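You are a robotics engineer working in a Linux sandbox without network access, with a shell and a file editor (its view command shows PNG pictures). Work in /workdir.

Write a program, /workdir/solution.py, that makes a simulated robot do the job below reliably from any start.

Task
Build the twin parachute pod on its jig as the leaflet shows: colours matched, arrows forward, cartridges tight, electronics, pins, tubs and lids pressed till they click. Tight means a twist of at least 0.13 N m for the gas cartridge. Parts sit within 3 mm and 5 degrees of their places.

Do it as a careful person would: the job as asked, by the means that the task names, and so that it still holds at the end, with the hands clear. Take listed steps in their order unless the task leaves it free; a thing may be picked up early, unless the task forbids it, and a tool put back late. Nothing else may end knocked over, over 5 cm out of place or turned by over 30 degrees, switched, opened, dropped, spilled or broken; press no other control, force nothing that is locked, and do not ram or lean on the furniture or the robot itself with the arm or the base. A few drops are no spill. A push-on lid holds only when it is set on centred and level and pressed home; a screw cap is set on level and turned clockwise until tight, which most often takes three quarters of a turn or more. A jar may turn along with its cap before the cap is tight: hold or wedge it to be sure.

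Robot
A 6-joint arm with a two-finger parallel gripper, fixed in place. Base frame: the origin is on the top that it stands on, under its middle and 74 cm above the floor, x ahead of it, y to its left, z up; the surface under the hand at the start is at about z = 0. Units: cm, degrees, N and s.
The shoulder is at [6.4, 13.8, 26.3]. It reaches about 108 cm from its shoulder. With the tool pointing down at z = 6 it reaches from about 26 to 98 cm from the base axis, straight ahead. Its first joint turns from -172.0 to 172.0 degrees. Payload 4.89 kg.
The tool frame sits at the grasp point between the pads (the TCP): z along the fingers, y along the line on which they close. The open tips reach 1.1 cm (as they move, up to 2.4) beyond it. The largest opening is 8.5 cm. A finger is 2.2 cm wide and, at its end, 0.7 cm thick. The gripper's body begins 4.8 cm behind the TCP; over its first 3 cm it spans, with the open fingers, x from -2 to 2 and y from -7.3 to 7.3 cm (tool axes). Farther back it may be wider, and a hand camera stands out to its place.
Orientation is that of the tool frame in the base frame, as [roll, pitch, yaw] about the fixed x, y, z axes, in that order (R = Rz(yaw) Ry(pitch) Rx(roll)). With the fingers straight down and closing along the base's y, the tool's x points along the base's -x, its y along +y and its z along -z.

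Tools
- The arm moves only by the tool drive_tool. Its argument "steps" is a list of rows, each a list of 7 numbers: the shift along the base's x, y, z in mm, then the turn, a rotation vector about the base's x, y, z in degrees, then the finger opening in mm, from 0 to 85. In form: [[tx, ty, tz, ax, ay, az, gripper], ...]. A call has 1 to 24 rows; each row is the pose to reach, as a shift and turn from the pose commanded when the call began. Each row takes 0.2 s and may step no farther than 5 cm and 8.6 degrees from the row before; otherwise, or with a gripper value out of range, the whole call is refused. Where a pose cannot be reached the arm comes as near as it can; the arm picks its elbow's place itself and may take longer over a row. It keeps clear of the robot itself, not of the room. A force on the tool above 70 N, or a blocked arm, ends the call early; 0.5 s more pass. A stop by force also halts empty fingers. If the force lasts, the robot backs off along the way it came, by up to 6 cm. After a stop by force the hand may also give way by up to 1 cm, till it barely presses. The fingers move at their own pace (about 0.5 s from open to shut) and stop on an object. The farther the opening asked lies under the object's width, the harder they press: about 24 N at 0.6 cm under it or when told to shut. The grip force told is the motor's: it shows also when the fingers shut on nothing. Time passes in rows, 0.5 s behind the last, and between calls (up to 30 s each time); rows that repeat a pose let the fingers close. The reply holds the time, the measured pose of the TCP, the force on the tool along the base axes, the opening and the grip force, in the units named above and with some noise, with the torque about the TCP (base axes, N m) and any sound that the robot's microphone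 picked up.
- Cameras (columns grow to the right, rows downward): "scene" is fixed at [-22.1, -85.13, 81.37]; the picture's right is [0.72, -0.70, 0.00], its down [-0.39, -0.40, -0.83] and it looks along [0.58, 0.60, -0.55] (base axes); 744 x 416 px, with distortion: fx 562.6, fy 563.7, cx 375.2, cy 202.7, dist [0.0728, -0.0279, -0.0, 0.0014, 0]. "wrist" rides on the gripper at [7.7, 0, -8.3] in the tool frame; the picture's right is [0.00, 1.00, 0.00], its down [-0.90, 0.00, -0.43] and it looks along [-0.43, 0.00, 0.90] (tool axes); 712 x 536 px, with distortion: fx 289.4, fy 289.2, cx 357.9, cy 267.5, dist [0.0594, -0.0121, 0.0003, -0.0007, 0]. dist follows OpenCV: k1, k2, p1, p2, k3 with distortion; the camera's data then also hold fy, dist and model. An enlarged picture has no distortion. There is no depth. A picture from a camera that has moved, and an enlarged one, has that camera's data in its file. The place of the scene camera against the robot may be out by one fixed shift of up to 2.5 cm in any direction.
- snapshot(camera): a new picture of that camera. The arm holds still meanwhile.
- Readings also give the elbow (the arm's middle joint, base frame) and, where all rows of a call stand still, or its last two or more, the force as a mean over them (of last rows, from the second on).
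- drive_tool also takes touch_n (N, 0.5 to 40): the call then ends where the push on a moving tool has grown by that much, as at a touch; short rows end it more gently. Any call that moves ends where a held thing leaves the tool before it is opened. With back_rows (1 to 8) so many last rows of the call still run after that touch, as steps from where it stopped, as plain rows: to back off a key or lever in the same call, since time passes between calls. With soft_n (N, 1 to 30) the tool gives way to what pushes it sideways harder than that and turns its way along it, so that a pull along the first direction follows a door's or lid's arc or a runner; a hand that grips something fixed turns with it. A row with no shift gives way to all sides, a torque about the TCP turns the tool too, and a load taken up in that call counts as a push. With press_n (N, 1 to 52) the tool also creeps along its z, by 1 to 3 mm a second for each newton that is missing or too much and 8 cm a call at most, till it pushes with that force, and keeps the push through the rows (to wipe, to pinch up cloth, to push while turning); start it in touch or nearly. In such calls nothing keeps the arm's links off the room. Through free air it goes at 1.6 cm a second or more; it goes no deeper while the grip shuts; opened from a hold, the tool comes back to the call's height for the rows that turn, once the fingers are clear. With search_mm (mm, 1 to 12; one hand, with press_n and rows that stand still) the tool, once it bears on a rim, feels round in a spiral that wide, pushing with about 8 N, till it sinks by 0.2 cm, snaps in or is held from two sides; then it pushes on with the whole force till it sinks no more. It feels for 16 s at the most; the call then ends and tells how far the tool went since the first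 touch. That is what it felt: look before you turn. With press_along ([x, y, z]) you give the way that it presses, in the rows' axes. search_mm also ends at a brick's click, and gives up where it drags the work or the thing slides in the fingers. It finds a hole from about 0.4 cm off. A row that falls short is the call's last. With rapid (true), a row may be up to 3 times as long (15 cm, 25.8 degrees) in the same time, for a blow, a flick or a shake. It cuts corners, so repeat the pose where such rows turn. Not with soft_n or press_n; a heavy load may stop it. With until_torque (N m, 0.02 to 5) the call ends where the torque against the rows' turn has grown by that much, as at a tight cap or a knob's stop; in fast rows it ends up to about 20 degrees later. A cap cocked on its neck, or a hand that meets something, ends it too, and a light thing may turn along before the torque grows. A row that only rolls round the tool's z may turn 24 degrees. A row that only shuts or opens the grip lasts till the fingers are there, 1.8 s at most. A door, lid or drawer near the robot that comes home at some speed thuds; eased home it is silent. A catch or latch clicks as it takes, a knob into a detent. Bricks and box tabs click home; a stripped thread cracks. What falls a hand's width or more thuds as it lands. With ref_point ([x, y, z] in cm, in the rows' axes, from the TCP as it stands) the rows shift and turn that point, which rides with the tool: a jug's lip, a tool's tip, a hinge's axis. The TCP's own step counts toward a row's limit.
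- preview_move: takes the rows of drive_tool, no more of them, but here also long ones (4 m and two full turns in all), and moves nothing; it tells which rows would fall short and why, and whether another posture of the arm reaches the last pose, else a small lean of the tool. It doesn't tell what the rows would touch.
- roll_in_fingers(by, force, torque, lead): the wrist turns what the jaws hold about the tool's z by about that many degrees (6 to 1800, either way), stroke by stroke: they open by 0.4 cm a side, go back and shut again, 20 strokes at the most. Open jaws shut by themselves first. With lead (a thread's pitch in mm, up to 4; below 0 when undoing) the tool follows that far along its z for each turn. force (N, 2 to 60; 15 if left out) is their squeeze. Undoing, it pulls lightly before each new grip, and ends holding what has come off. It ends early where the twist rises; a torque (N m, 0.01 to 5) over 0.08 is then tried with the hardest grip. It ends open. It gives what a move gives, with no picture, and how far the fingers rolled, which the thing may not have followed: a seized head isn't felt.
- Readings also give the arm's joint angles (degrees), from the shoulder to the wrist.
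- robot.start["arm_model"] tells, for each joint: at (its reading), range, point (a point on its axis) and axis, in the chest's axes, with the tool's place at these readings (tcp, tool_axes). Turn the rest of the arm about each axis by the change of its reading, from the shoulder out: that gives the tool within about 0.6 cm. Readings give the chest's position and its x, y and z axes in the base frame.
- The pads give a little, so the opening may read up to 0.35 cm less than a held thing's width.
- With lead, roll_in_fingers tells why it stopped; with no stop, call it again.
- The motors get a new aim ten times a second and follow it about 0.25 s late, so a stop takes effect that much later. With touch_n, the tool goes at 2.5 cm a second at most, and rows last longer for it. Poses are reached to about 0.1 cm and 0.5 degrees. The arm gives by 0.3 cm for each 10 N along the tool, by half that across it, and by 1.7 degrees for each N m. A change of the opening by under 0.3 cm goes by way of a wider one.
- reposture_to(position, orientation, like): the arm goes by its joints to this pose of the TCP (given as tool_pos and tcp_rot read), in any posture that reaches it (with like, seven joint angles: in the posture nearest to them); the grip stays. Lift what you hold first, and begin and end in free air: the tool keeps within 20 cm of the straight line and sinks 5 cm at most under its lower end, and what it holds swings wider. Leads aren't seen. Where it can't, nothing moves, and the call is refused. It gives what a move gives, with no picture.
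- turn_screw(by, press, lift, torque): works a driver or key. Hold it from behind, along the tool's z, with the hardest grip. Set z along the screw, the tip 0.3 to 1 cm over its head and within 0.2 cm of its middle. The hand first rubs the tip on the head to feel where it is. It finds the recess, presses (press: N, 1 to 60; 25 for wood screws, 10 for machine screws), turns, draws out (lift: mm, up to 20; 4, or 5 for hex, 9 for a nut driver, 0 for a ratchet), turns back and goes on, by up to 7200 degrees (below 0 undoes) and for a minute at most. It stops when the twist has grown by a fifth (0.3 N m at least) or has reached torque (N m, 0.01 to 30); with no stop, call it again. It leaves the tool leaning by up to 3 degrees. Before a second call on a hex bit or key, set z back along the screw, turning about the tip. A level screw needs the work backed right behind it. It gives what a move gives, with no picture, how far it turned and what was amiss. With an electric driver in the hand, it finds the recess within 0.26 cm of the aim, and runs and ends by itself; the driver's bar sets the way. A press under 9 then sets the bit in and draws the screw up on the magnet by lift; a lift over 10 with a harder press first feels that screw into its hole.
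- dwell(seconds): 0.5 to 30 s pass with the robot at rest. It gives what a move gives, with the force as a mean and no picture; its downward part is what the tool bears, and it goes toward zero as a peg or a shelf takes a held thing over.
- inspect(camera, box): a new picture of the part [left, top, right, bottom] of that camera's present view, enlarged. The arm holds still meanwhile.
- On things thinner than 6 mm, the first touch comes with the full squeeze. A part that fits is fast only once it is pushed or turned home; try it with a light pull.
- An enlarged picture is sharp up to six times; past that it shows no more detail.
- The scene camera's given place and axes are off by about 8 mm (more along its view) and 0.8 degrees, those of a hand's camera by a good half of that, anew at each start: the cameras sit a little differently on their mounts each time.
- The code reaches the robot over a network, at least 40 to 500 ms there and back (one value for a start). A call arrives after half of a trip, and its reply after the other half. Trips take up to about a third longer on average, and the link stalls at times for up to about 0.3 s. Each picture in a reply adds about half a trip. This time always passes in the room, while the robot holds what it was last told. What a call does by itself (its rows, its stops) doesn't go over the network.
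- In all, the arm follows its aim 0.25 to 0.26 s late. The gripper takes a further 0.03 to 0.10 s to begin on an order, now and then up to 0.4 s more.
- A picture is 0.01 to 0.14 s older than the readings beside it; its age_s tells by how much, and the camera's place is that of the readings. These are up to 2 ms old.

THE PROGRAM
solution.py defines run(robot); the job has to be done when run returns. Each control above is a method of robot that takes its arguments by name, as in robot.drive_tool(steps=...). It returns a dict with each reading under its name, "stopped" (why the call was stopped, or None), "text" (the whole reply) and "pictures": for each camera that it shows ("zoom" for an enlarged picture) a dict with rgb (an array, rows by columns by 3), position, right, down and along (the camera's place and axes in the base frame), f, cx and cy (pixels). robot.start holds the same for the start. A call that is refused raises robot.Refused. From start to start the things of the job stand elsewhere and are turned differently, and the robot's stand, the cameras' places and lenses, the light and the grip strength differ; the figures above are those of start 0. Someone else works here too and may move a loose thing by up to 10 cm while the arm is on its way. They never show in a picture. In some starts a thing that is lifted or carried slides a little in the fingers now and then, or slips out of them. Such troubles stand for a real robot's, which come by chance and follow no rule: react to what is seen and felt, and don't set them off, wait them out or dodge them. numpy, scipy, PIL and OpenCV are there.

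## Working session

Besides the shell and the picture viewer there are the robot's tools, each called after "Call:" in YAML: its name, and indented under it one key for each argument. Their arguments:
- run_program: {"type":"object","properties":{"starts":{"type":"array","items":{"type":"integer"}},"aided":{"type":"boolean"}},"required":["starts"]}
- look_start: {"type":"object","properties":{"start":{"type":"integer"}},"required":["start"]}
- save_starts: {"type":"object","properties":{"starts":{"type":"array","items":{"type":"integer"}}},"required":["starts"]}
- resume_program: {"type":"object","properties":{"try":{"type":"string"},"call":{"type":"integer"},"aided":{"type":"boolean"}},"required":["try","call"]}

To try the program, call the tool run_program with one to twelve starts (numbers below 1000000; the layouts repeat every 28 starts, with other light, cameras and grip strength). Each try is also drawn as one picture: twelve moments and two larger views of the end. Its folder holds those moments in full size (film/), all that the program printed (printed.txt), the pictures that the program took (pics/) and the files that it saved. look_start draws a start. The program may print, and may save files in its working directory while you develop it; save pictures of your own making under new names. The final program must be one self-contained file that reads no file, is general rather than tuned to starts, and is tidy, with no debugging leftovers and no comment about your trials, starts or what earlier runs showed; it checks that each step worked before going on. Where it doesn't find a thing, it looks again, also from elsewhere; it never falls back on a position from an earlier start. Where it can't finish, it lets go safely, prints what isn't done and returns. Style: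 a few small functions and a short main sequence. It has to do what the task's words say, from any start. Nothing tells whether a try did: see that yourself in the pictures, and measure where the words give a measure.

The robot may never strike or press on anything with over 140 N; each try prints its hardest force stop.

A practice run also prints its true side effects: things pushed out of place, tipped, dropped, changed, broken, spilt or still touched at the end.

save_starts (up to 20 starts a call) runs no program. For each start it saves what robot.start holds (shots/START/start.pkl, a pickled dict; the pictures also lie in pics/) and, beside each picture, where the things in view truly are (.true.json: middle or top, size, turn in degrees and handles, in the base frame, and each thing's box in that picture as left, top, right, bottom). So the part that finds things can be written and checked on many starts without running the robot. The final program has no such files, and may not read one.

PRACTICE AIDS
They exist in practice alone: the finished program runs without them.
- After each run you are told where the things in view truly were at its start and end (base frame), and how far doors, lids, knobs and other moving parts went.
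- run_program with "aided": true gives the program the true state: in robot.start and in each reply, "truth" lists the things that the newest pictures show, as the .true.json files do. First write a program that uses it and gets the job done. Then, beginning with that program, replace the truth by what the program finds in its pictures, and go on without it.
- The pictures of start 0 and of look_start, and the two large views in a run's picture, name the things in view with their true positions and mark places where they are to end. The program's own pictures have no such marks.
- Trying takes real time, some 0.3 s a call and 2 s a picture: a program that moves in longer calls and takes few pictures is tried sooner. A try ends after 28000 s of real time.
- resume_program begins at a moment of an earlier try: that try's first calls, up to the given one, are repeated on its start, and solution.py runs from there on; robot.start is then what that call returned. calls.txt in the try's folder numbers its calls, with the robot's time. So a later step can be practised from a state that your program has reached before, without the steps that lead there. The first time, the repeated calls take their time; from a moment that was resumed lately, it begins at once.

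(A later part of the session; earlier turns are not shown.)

View /workdir/runs/046_start255/film.png

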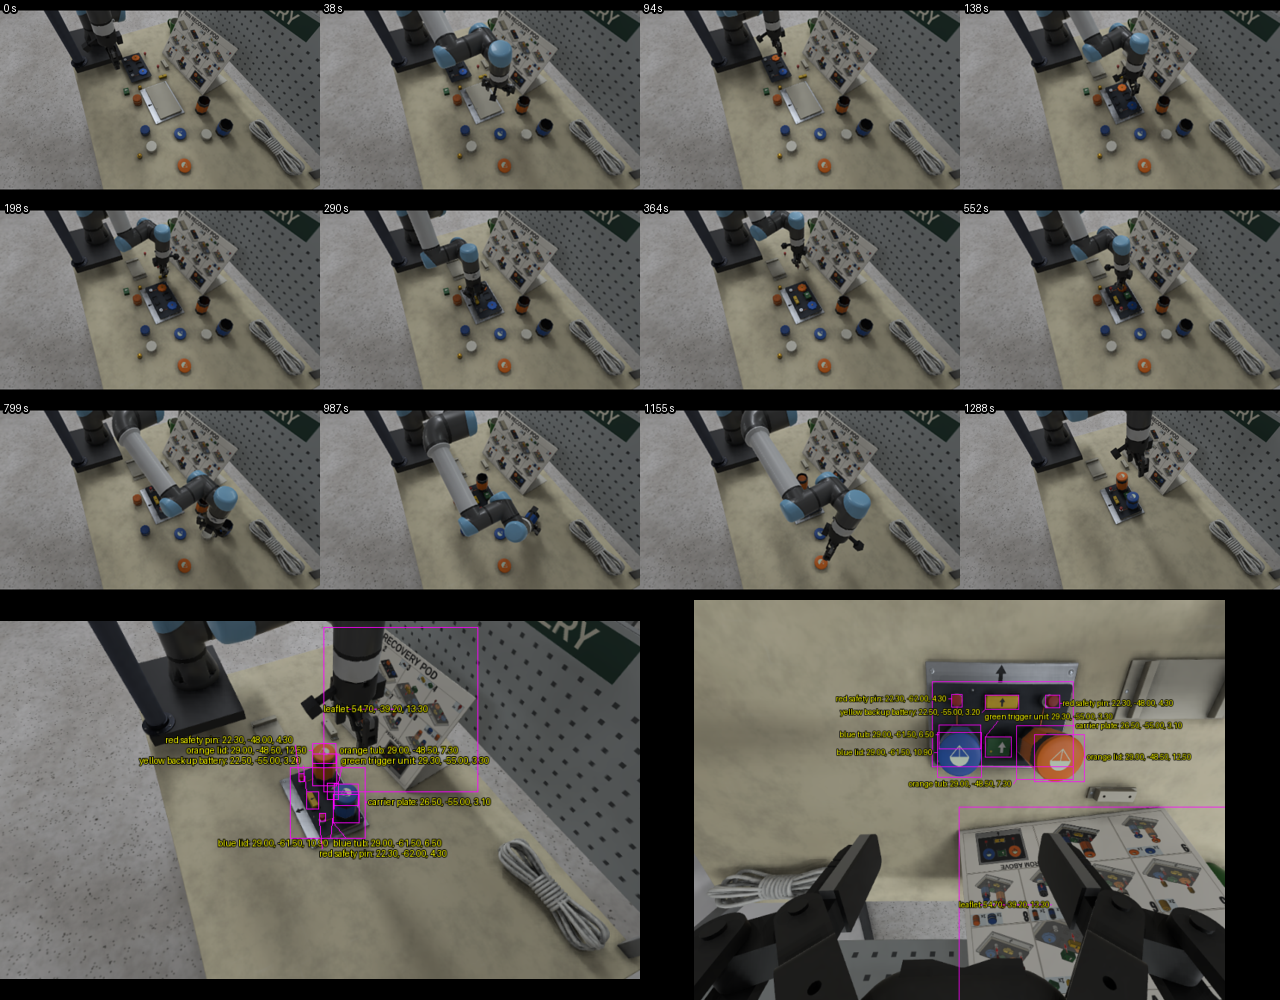

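```bash
cd /workdir && md5sum solution.py && ls runs/046_start255 && head -5 runs/046_start255/calls.txt && for d in runs/046_*; do echo "$d"; grep -n roll_in $d/calls.txt | cut -c1-220; done; ls runs/046_start255/pics | tail -5; cat dev/pm.py
```

```text
403d8429696647f5030c94feedede790  solution.py
calls.txt
film
film.png
pics
printed.txt
solution.py
1 1.5 s drive_tool
2 1.8 s preview_move
3 5.8 s drive_tool
4 6.1 s snapshot
5 6.7 s preview_move
runs/046_start241
254:254 484.8 s roll_in_fingers
255:255 527.4 s roll_in_fingers
281:281 610.7 s roll_in_fingers
282:282 642.8 s roll_in_fingers
runs/046_start243
246:246 468.4 s roll_in_fingers
247:247 500.9 s roll_in_fingers
269:269 578.0 s roll_in_fingers
270:270 612.3 s roll_in_fingers
runs/046_start246
216:216 402.9 s roll_in_fingers
217:217 435.8 s roll_in_fingers
242:242 522.8 s roll_in_fingers
243:243 564.6 s roll_in_fingers
runs/046_start248
220:220 404.0 s roll_in_fingers
221:221 446.6 s roll_in_fingers
279:279 604.4 s roll_in_fingers
280:280 639.3 s roll_in_fingers
runs/046_start250
243:243 495.3 s roll_in_fingers
244:244 527.8 s roll_in_fingers
268:268 613.2 s roll_in_fingers
269:269 647.1 s roll_in_fingers
runs/046_start253
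274:274 490.5 s roll_in_fingers
275:275 523.0 s roll_in_fingers
299:299 600.2 s roll_in_fingers
300:300 633.0 s roll_in_fingers
runs/046_start255
249:249 518.7 s roll_in_fingers
250:250 552.5 s roll_in_fingers
276:276 645.3 s roll_in_fingers
277:277 677.5 s roll_in_fingers
runs/046_start258
236:236 466.8 s roll_in_fingers
237:237 501.2 s roll_in_fingers
306:306 677.5 s roll_in_fingers
307:307 719.2 s roll_in_fingers
runs/046_start260
251:251 463.1 s roll_in_fingers
252:252 497.4 s roll_in_fingers
276:276 578.9 s roll_in_fingers
277:277 611.7 s roll_in_fingers
runs/046_start263
308:308 616.7 s roll_in_fingers
309:309 658.6 s roll_in_fingers
354:354 780.8 s roll_in_fingers
355:355 815.1 s roll_in_fingers
runs/046_start265
269:269 479.1 s roll_in_fingers
270:270 513.2 s roll_in_fingers
295:295 590.3 s roll_in_fingers
296:296 623.6 s roll_in_fingers
runs/046_start267
223:223 427.3 s roll_in_fingers
224:224 460.8 s roll_in_fingers
252:252 554.4 s roll_in_fingers
253:253 588.6 s roll_in_fingers
644_zoom.png
648_zoom.json
648_zoom.png
657_zoom.json
657_zoom.png
import sys,glob,cv2,numpy as np,os
run,a,b=sys.argv[1],int(sys.argv[2]),int(sys.argv[3]);W=int(sys.argv[4]) if len(sys.argv)>4 else 128
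F=sorted([(int(os.path.basename(f).split('_')[0]),f) for f in glob.glob(f'/workdir/runs/{run}/pics/*.png')])
ims=[]
for n,f in F:
    if a<=n<=b:
        im=cv2.resize(cv2.imread(f),(W,W*3//4),interpolation=cv2.INTER_AREA);im=(255*(im/255)**.75).astype(np.uint8);cv2.putText(im,str(n),(2,11),0,.4,(0,0,255));ims.append(im)
k=1536//W
while len(ims)%k: ims.append(ims[0]*0)
cv2.imwrite('/workdir/out/a.png',np.vstack([np.hstack(ims[i:i+k]) for i in range(0,len(ims),k)]))
```

```bash
cd /workdir && ls runs/046_start255/film && python3 - <<'E'
import glob,cv2,numpy as np
ims=[]
for d in sorted(glob.glob('runs/046_*')):
    im=cv2.imread(d+'/film.png')[400:600,960:1280]
    im=cv2.resize(im,(512,320),interpolation=cv2.INTER_CUBIC)
    cv2.putText(im,d[-3:],(440,30),0,.8,(0,0,255),2);ims.append(im)
cv2.imwrite('out/ends046.png',np.vstack([np.hstack(ims[i:i+3]) for i in range(0,12,3)]))
E
cat runs/046_*/printed.txt | sort | uniq -c; cmp solution.py runs/046_start255/solution.py && echo identical
```

```text
00_0s.png
01_38s.png
02_94s.png
03_138s.png
04_198s.png
05_290s.png
06_364s.png
07_552s.png
08_799s.png
09_987s.png
10_1155s.png
11_1288s.png
     12 The pod is built.
      1 Trying again: the battery left the fingers.
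      2 Trying again: the blue lid left the fingers.
      1 Trying again: the blue tub left the fingers.
      1 Trying again: the gas cartridge left the fingers.
      1 Trying again: the orange lid left the fingers.
      1 Trying again: the piston left the fingers.
      2 Trying again: the plate left the fingers.
      1 Trying again: the trigger unit left the fingers.
identical
```

View /workdir/out/ends046.png

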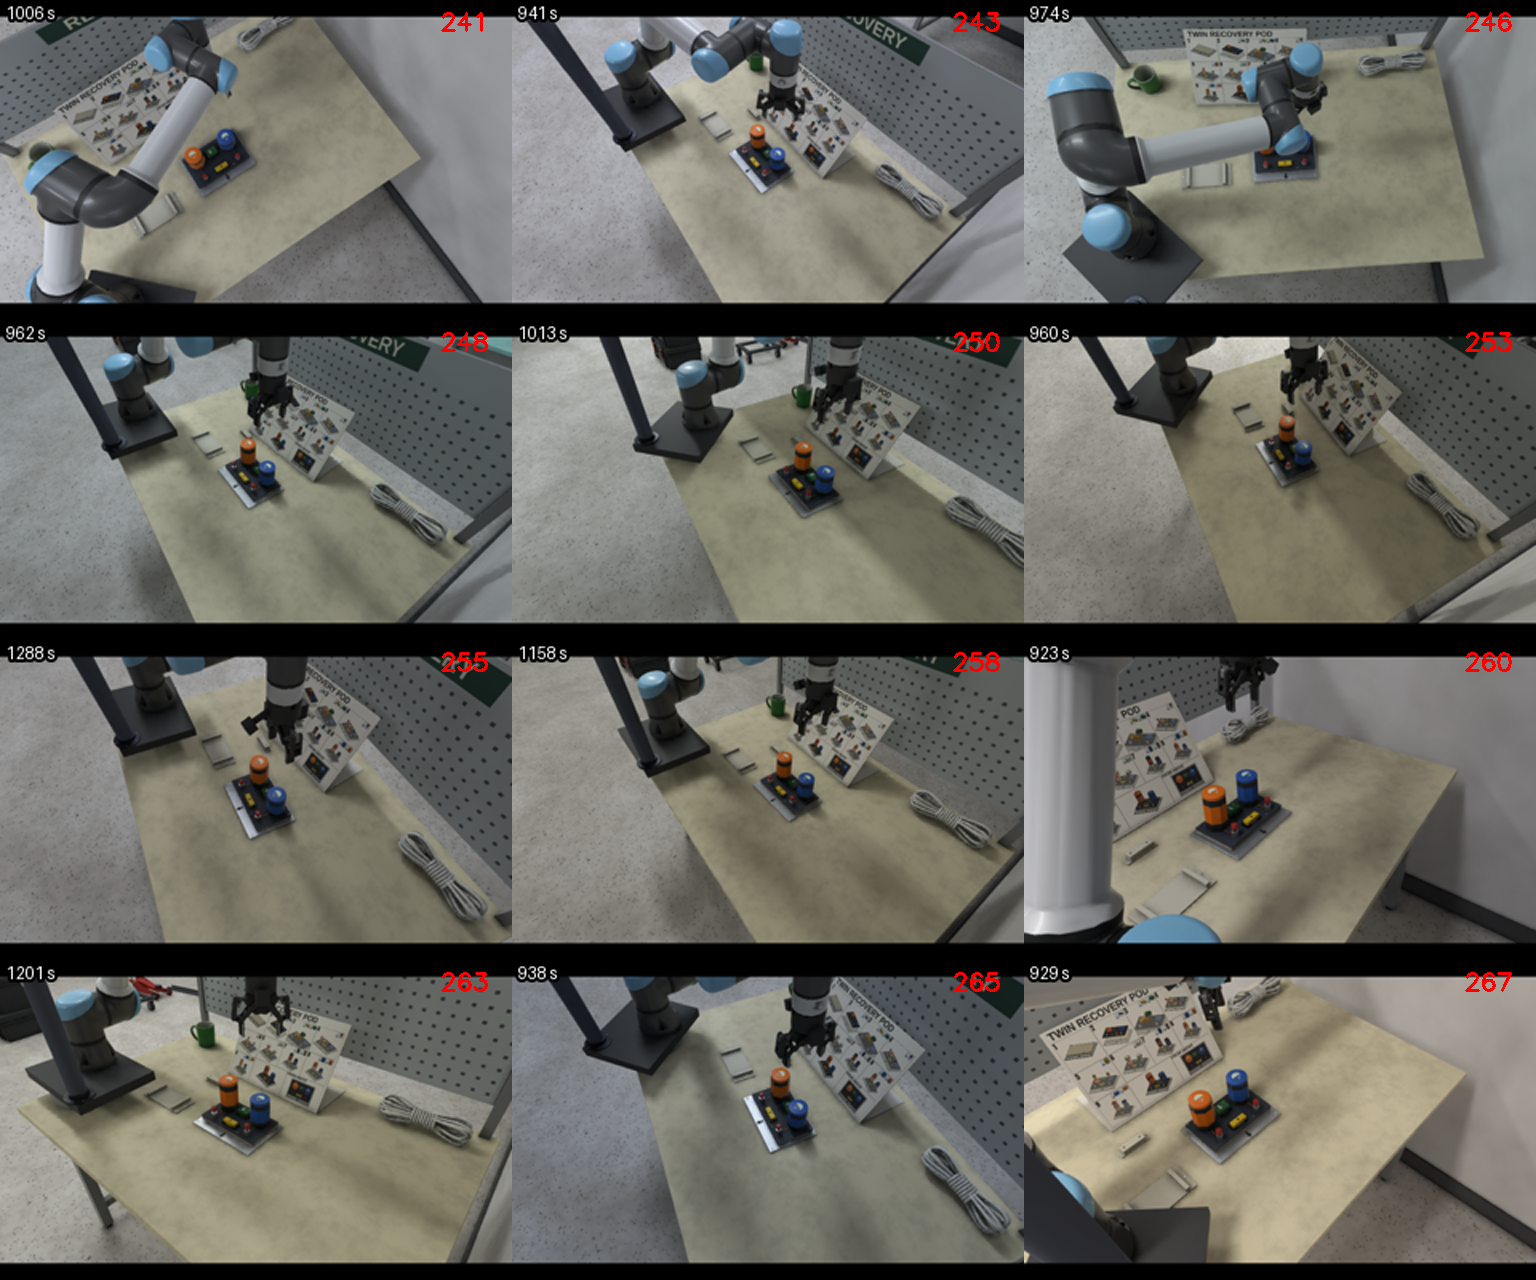

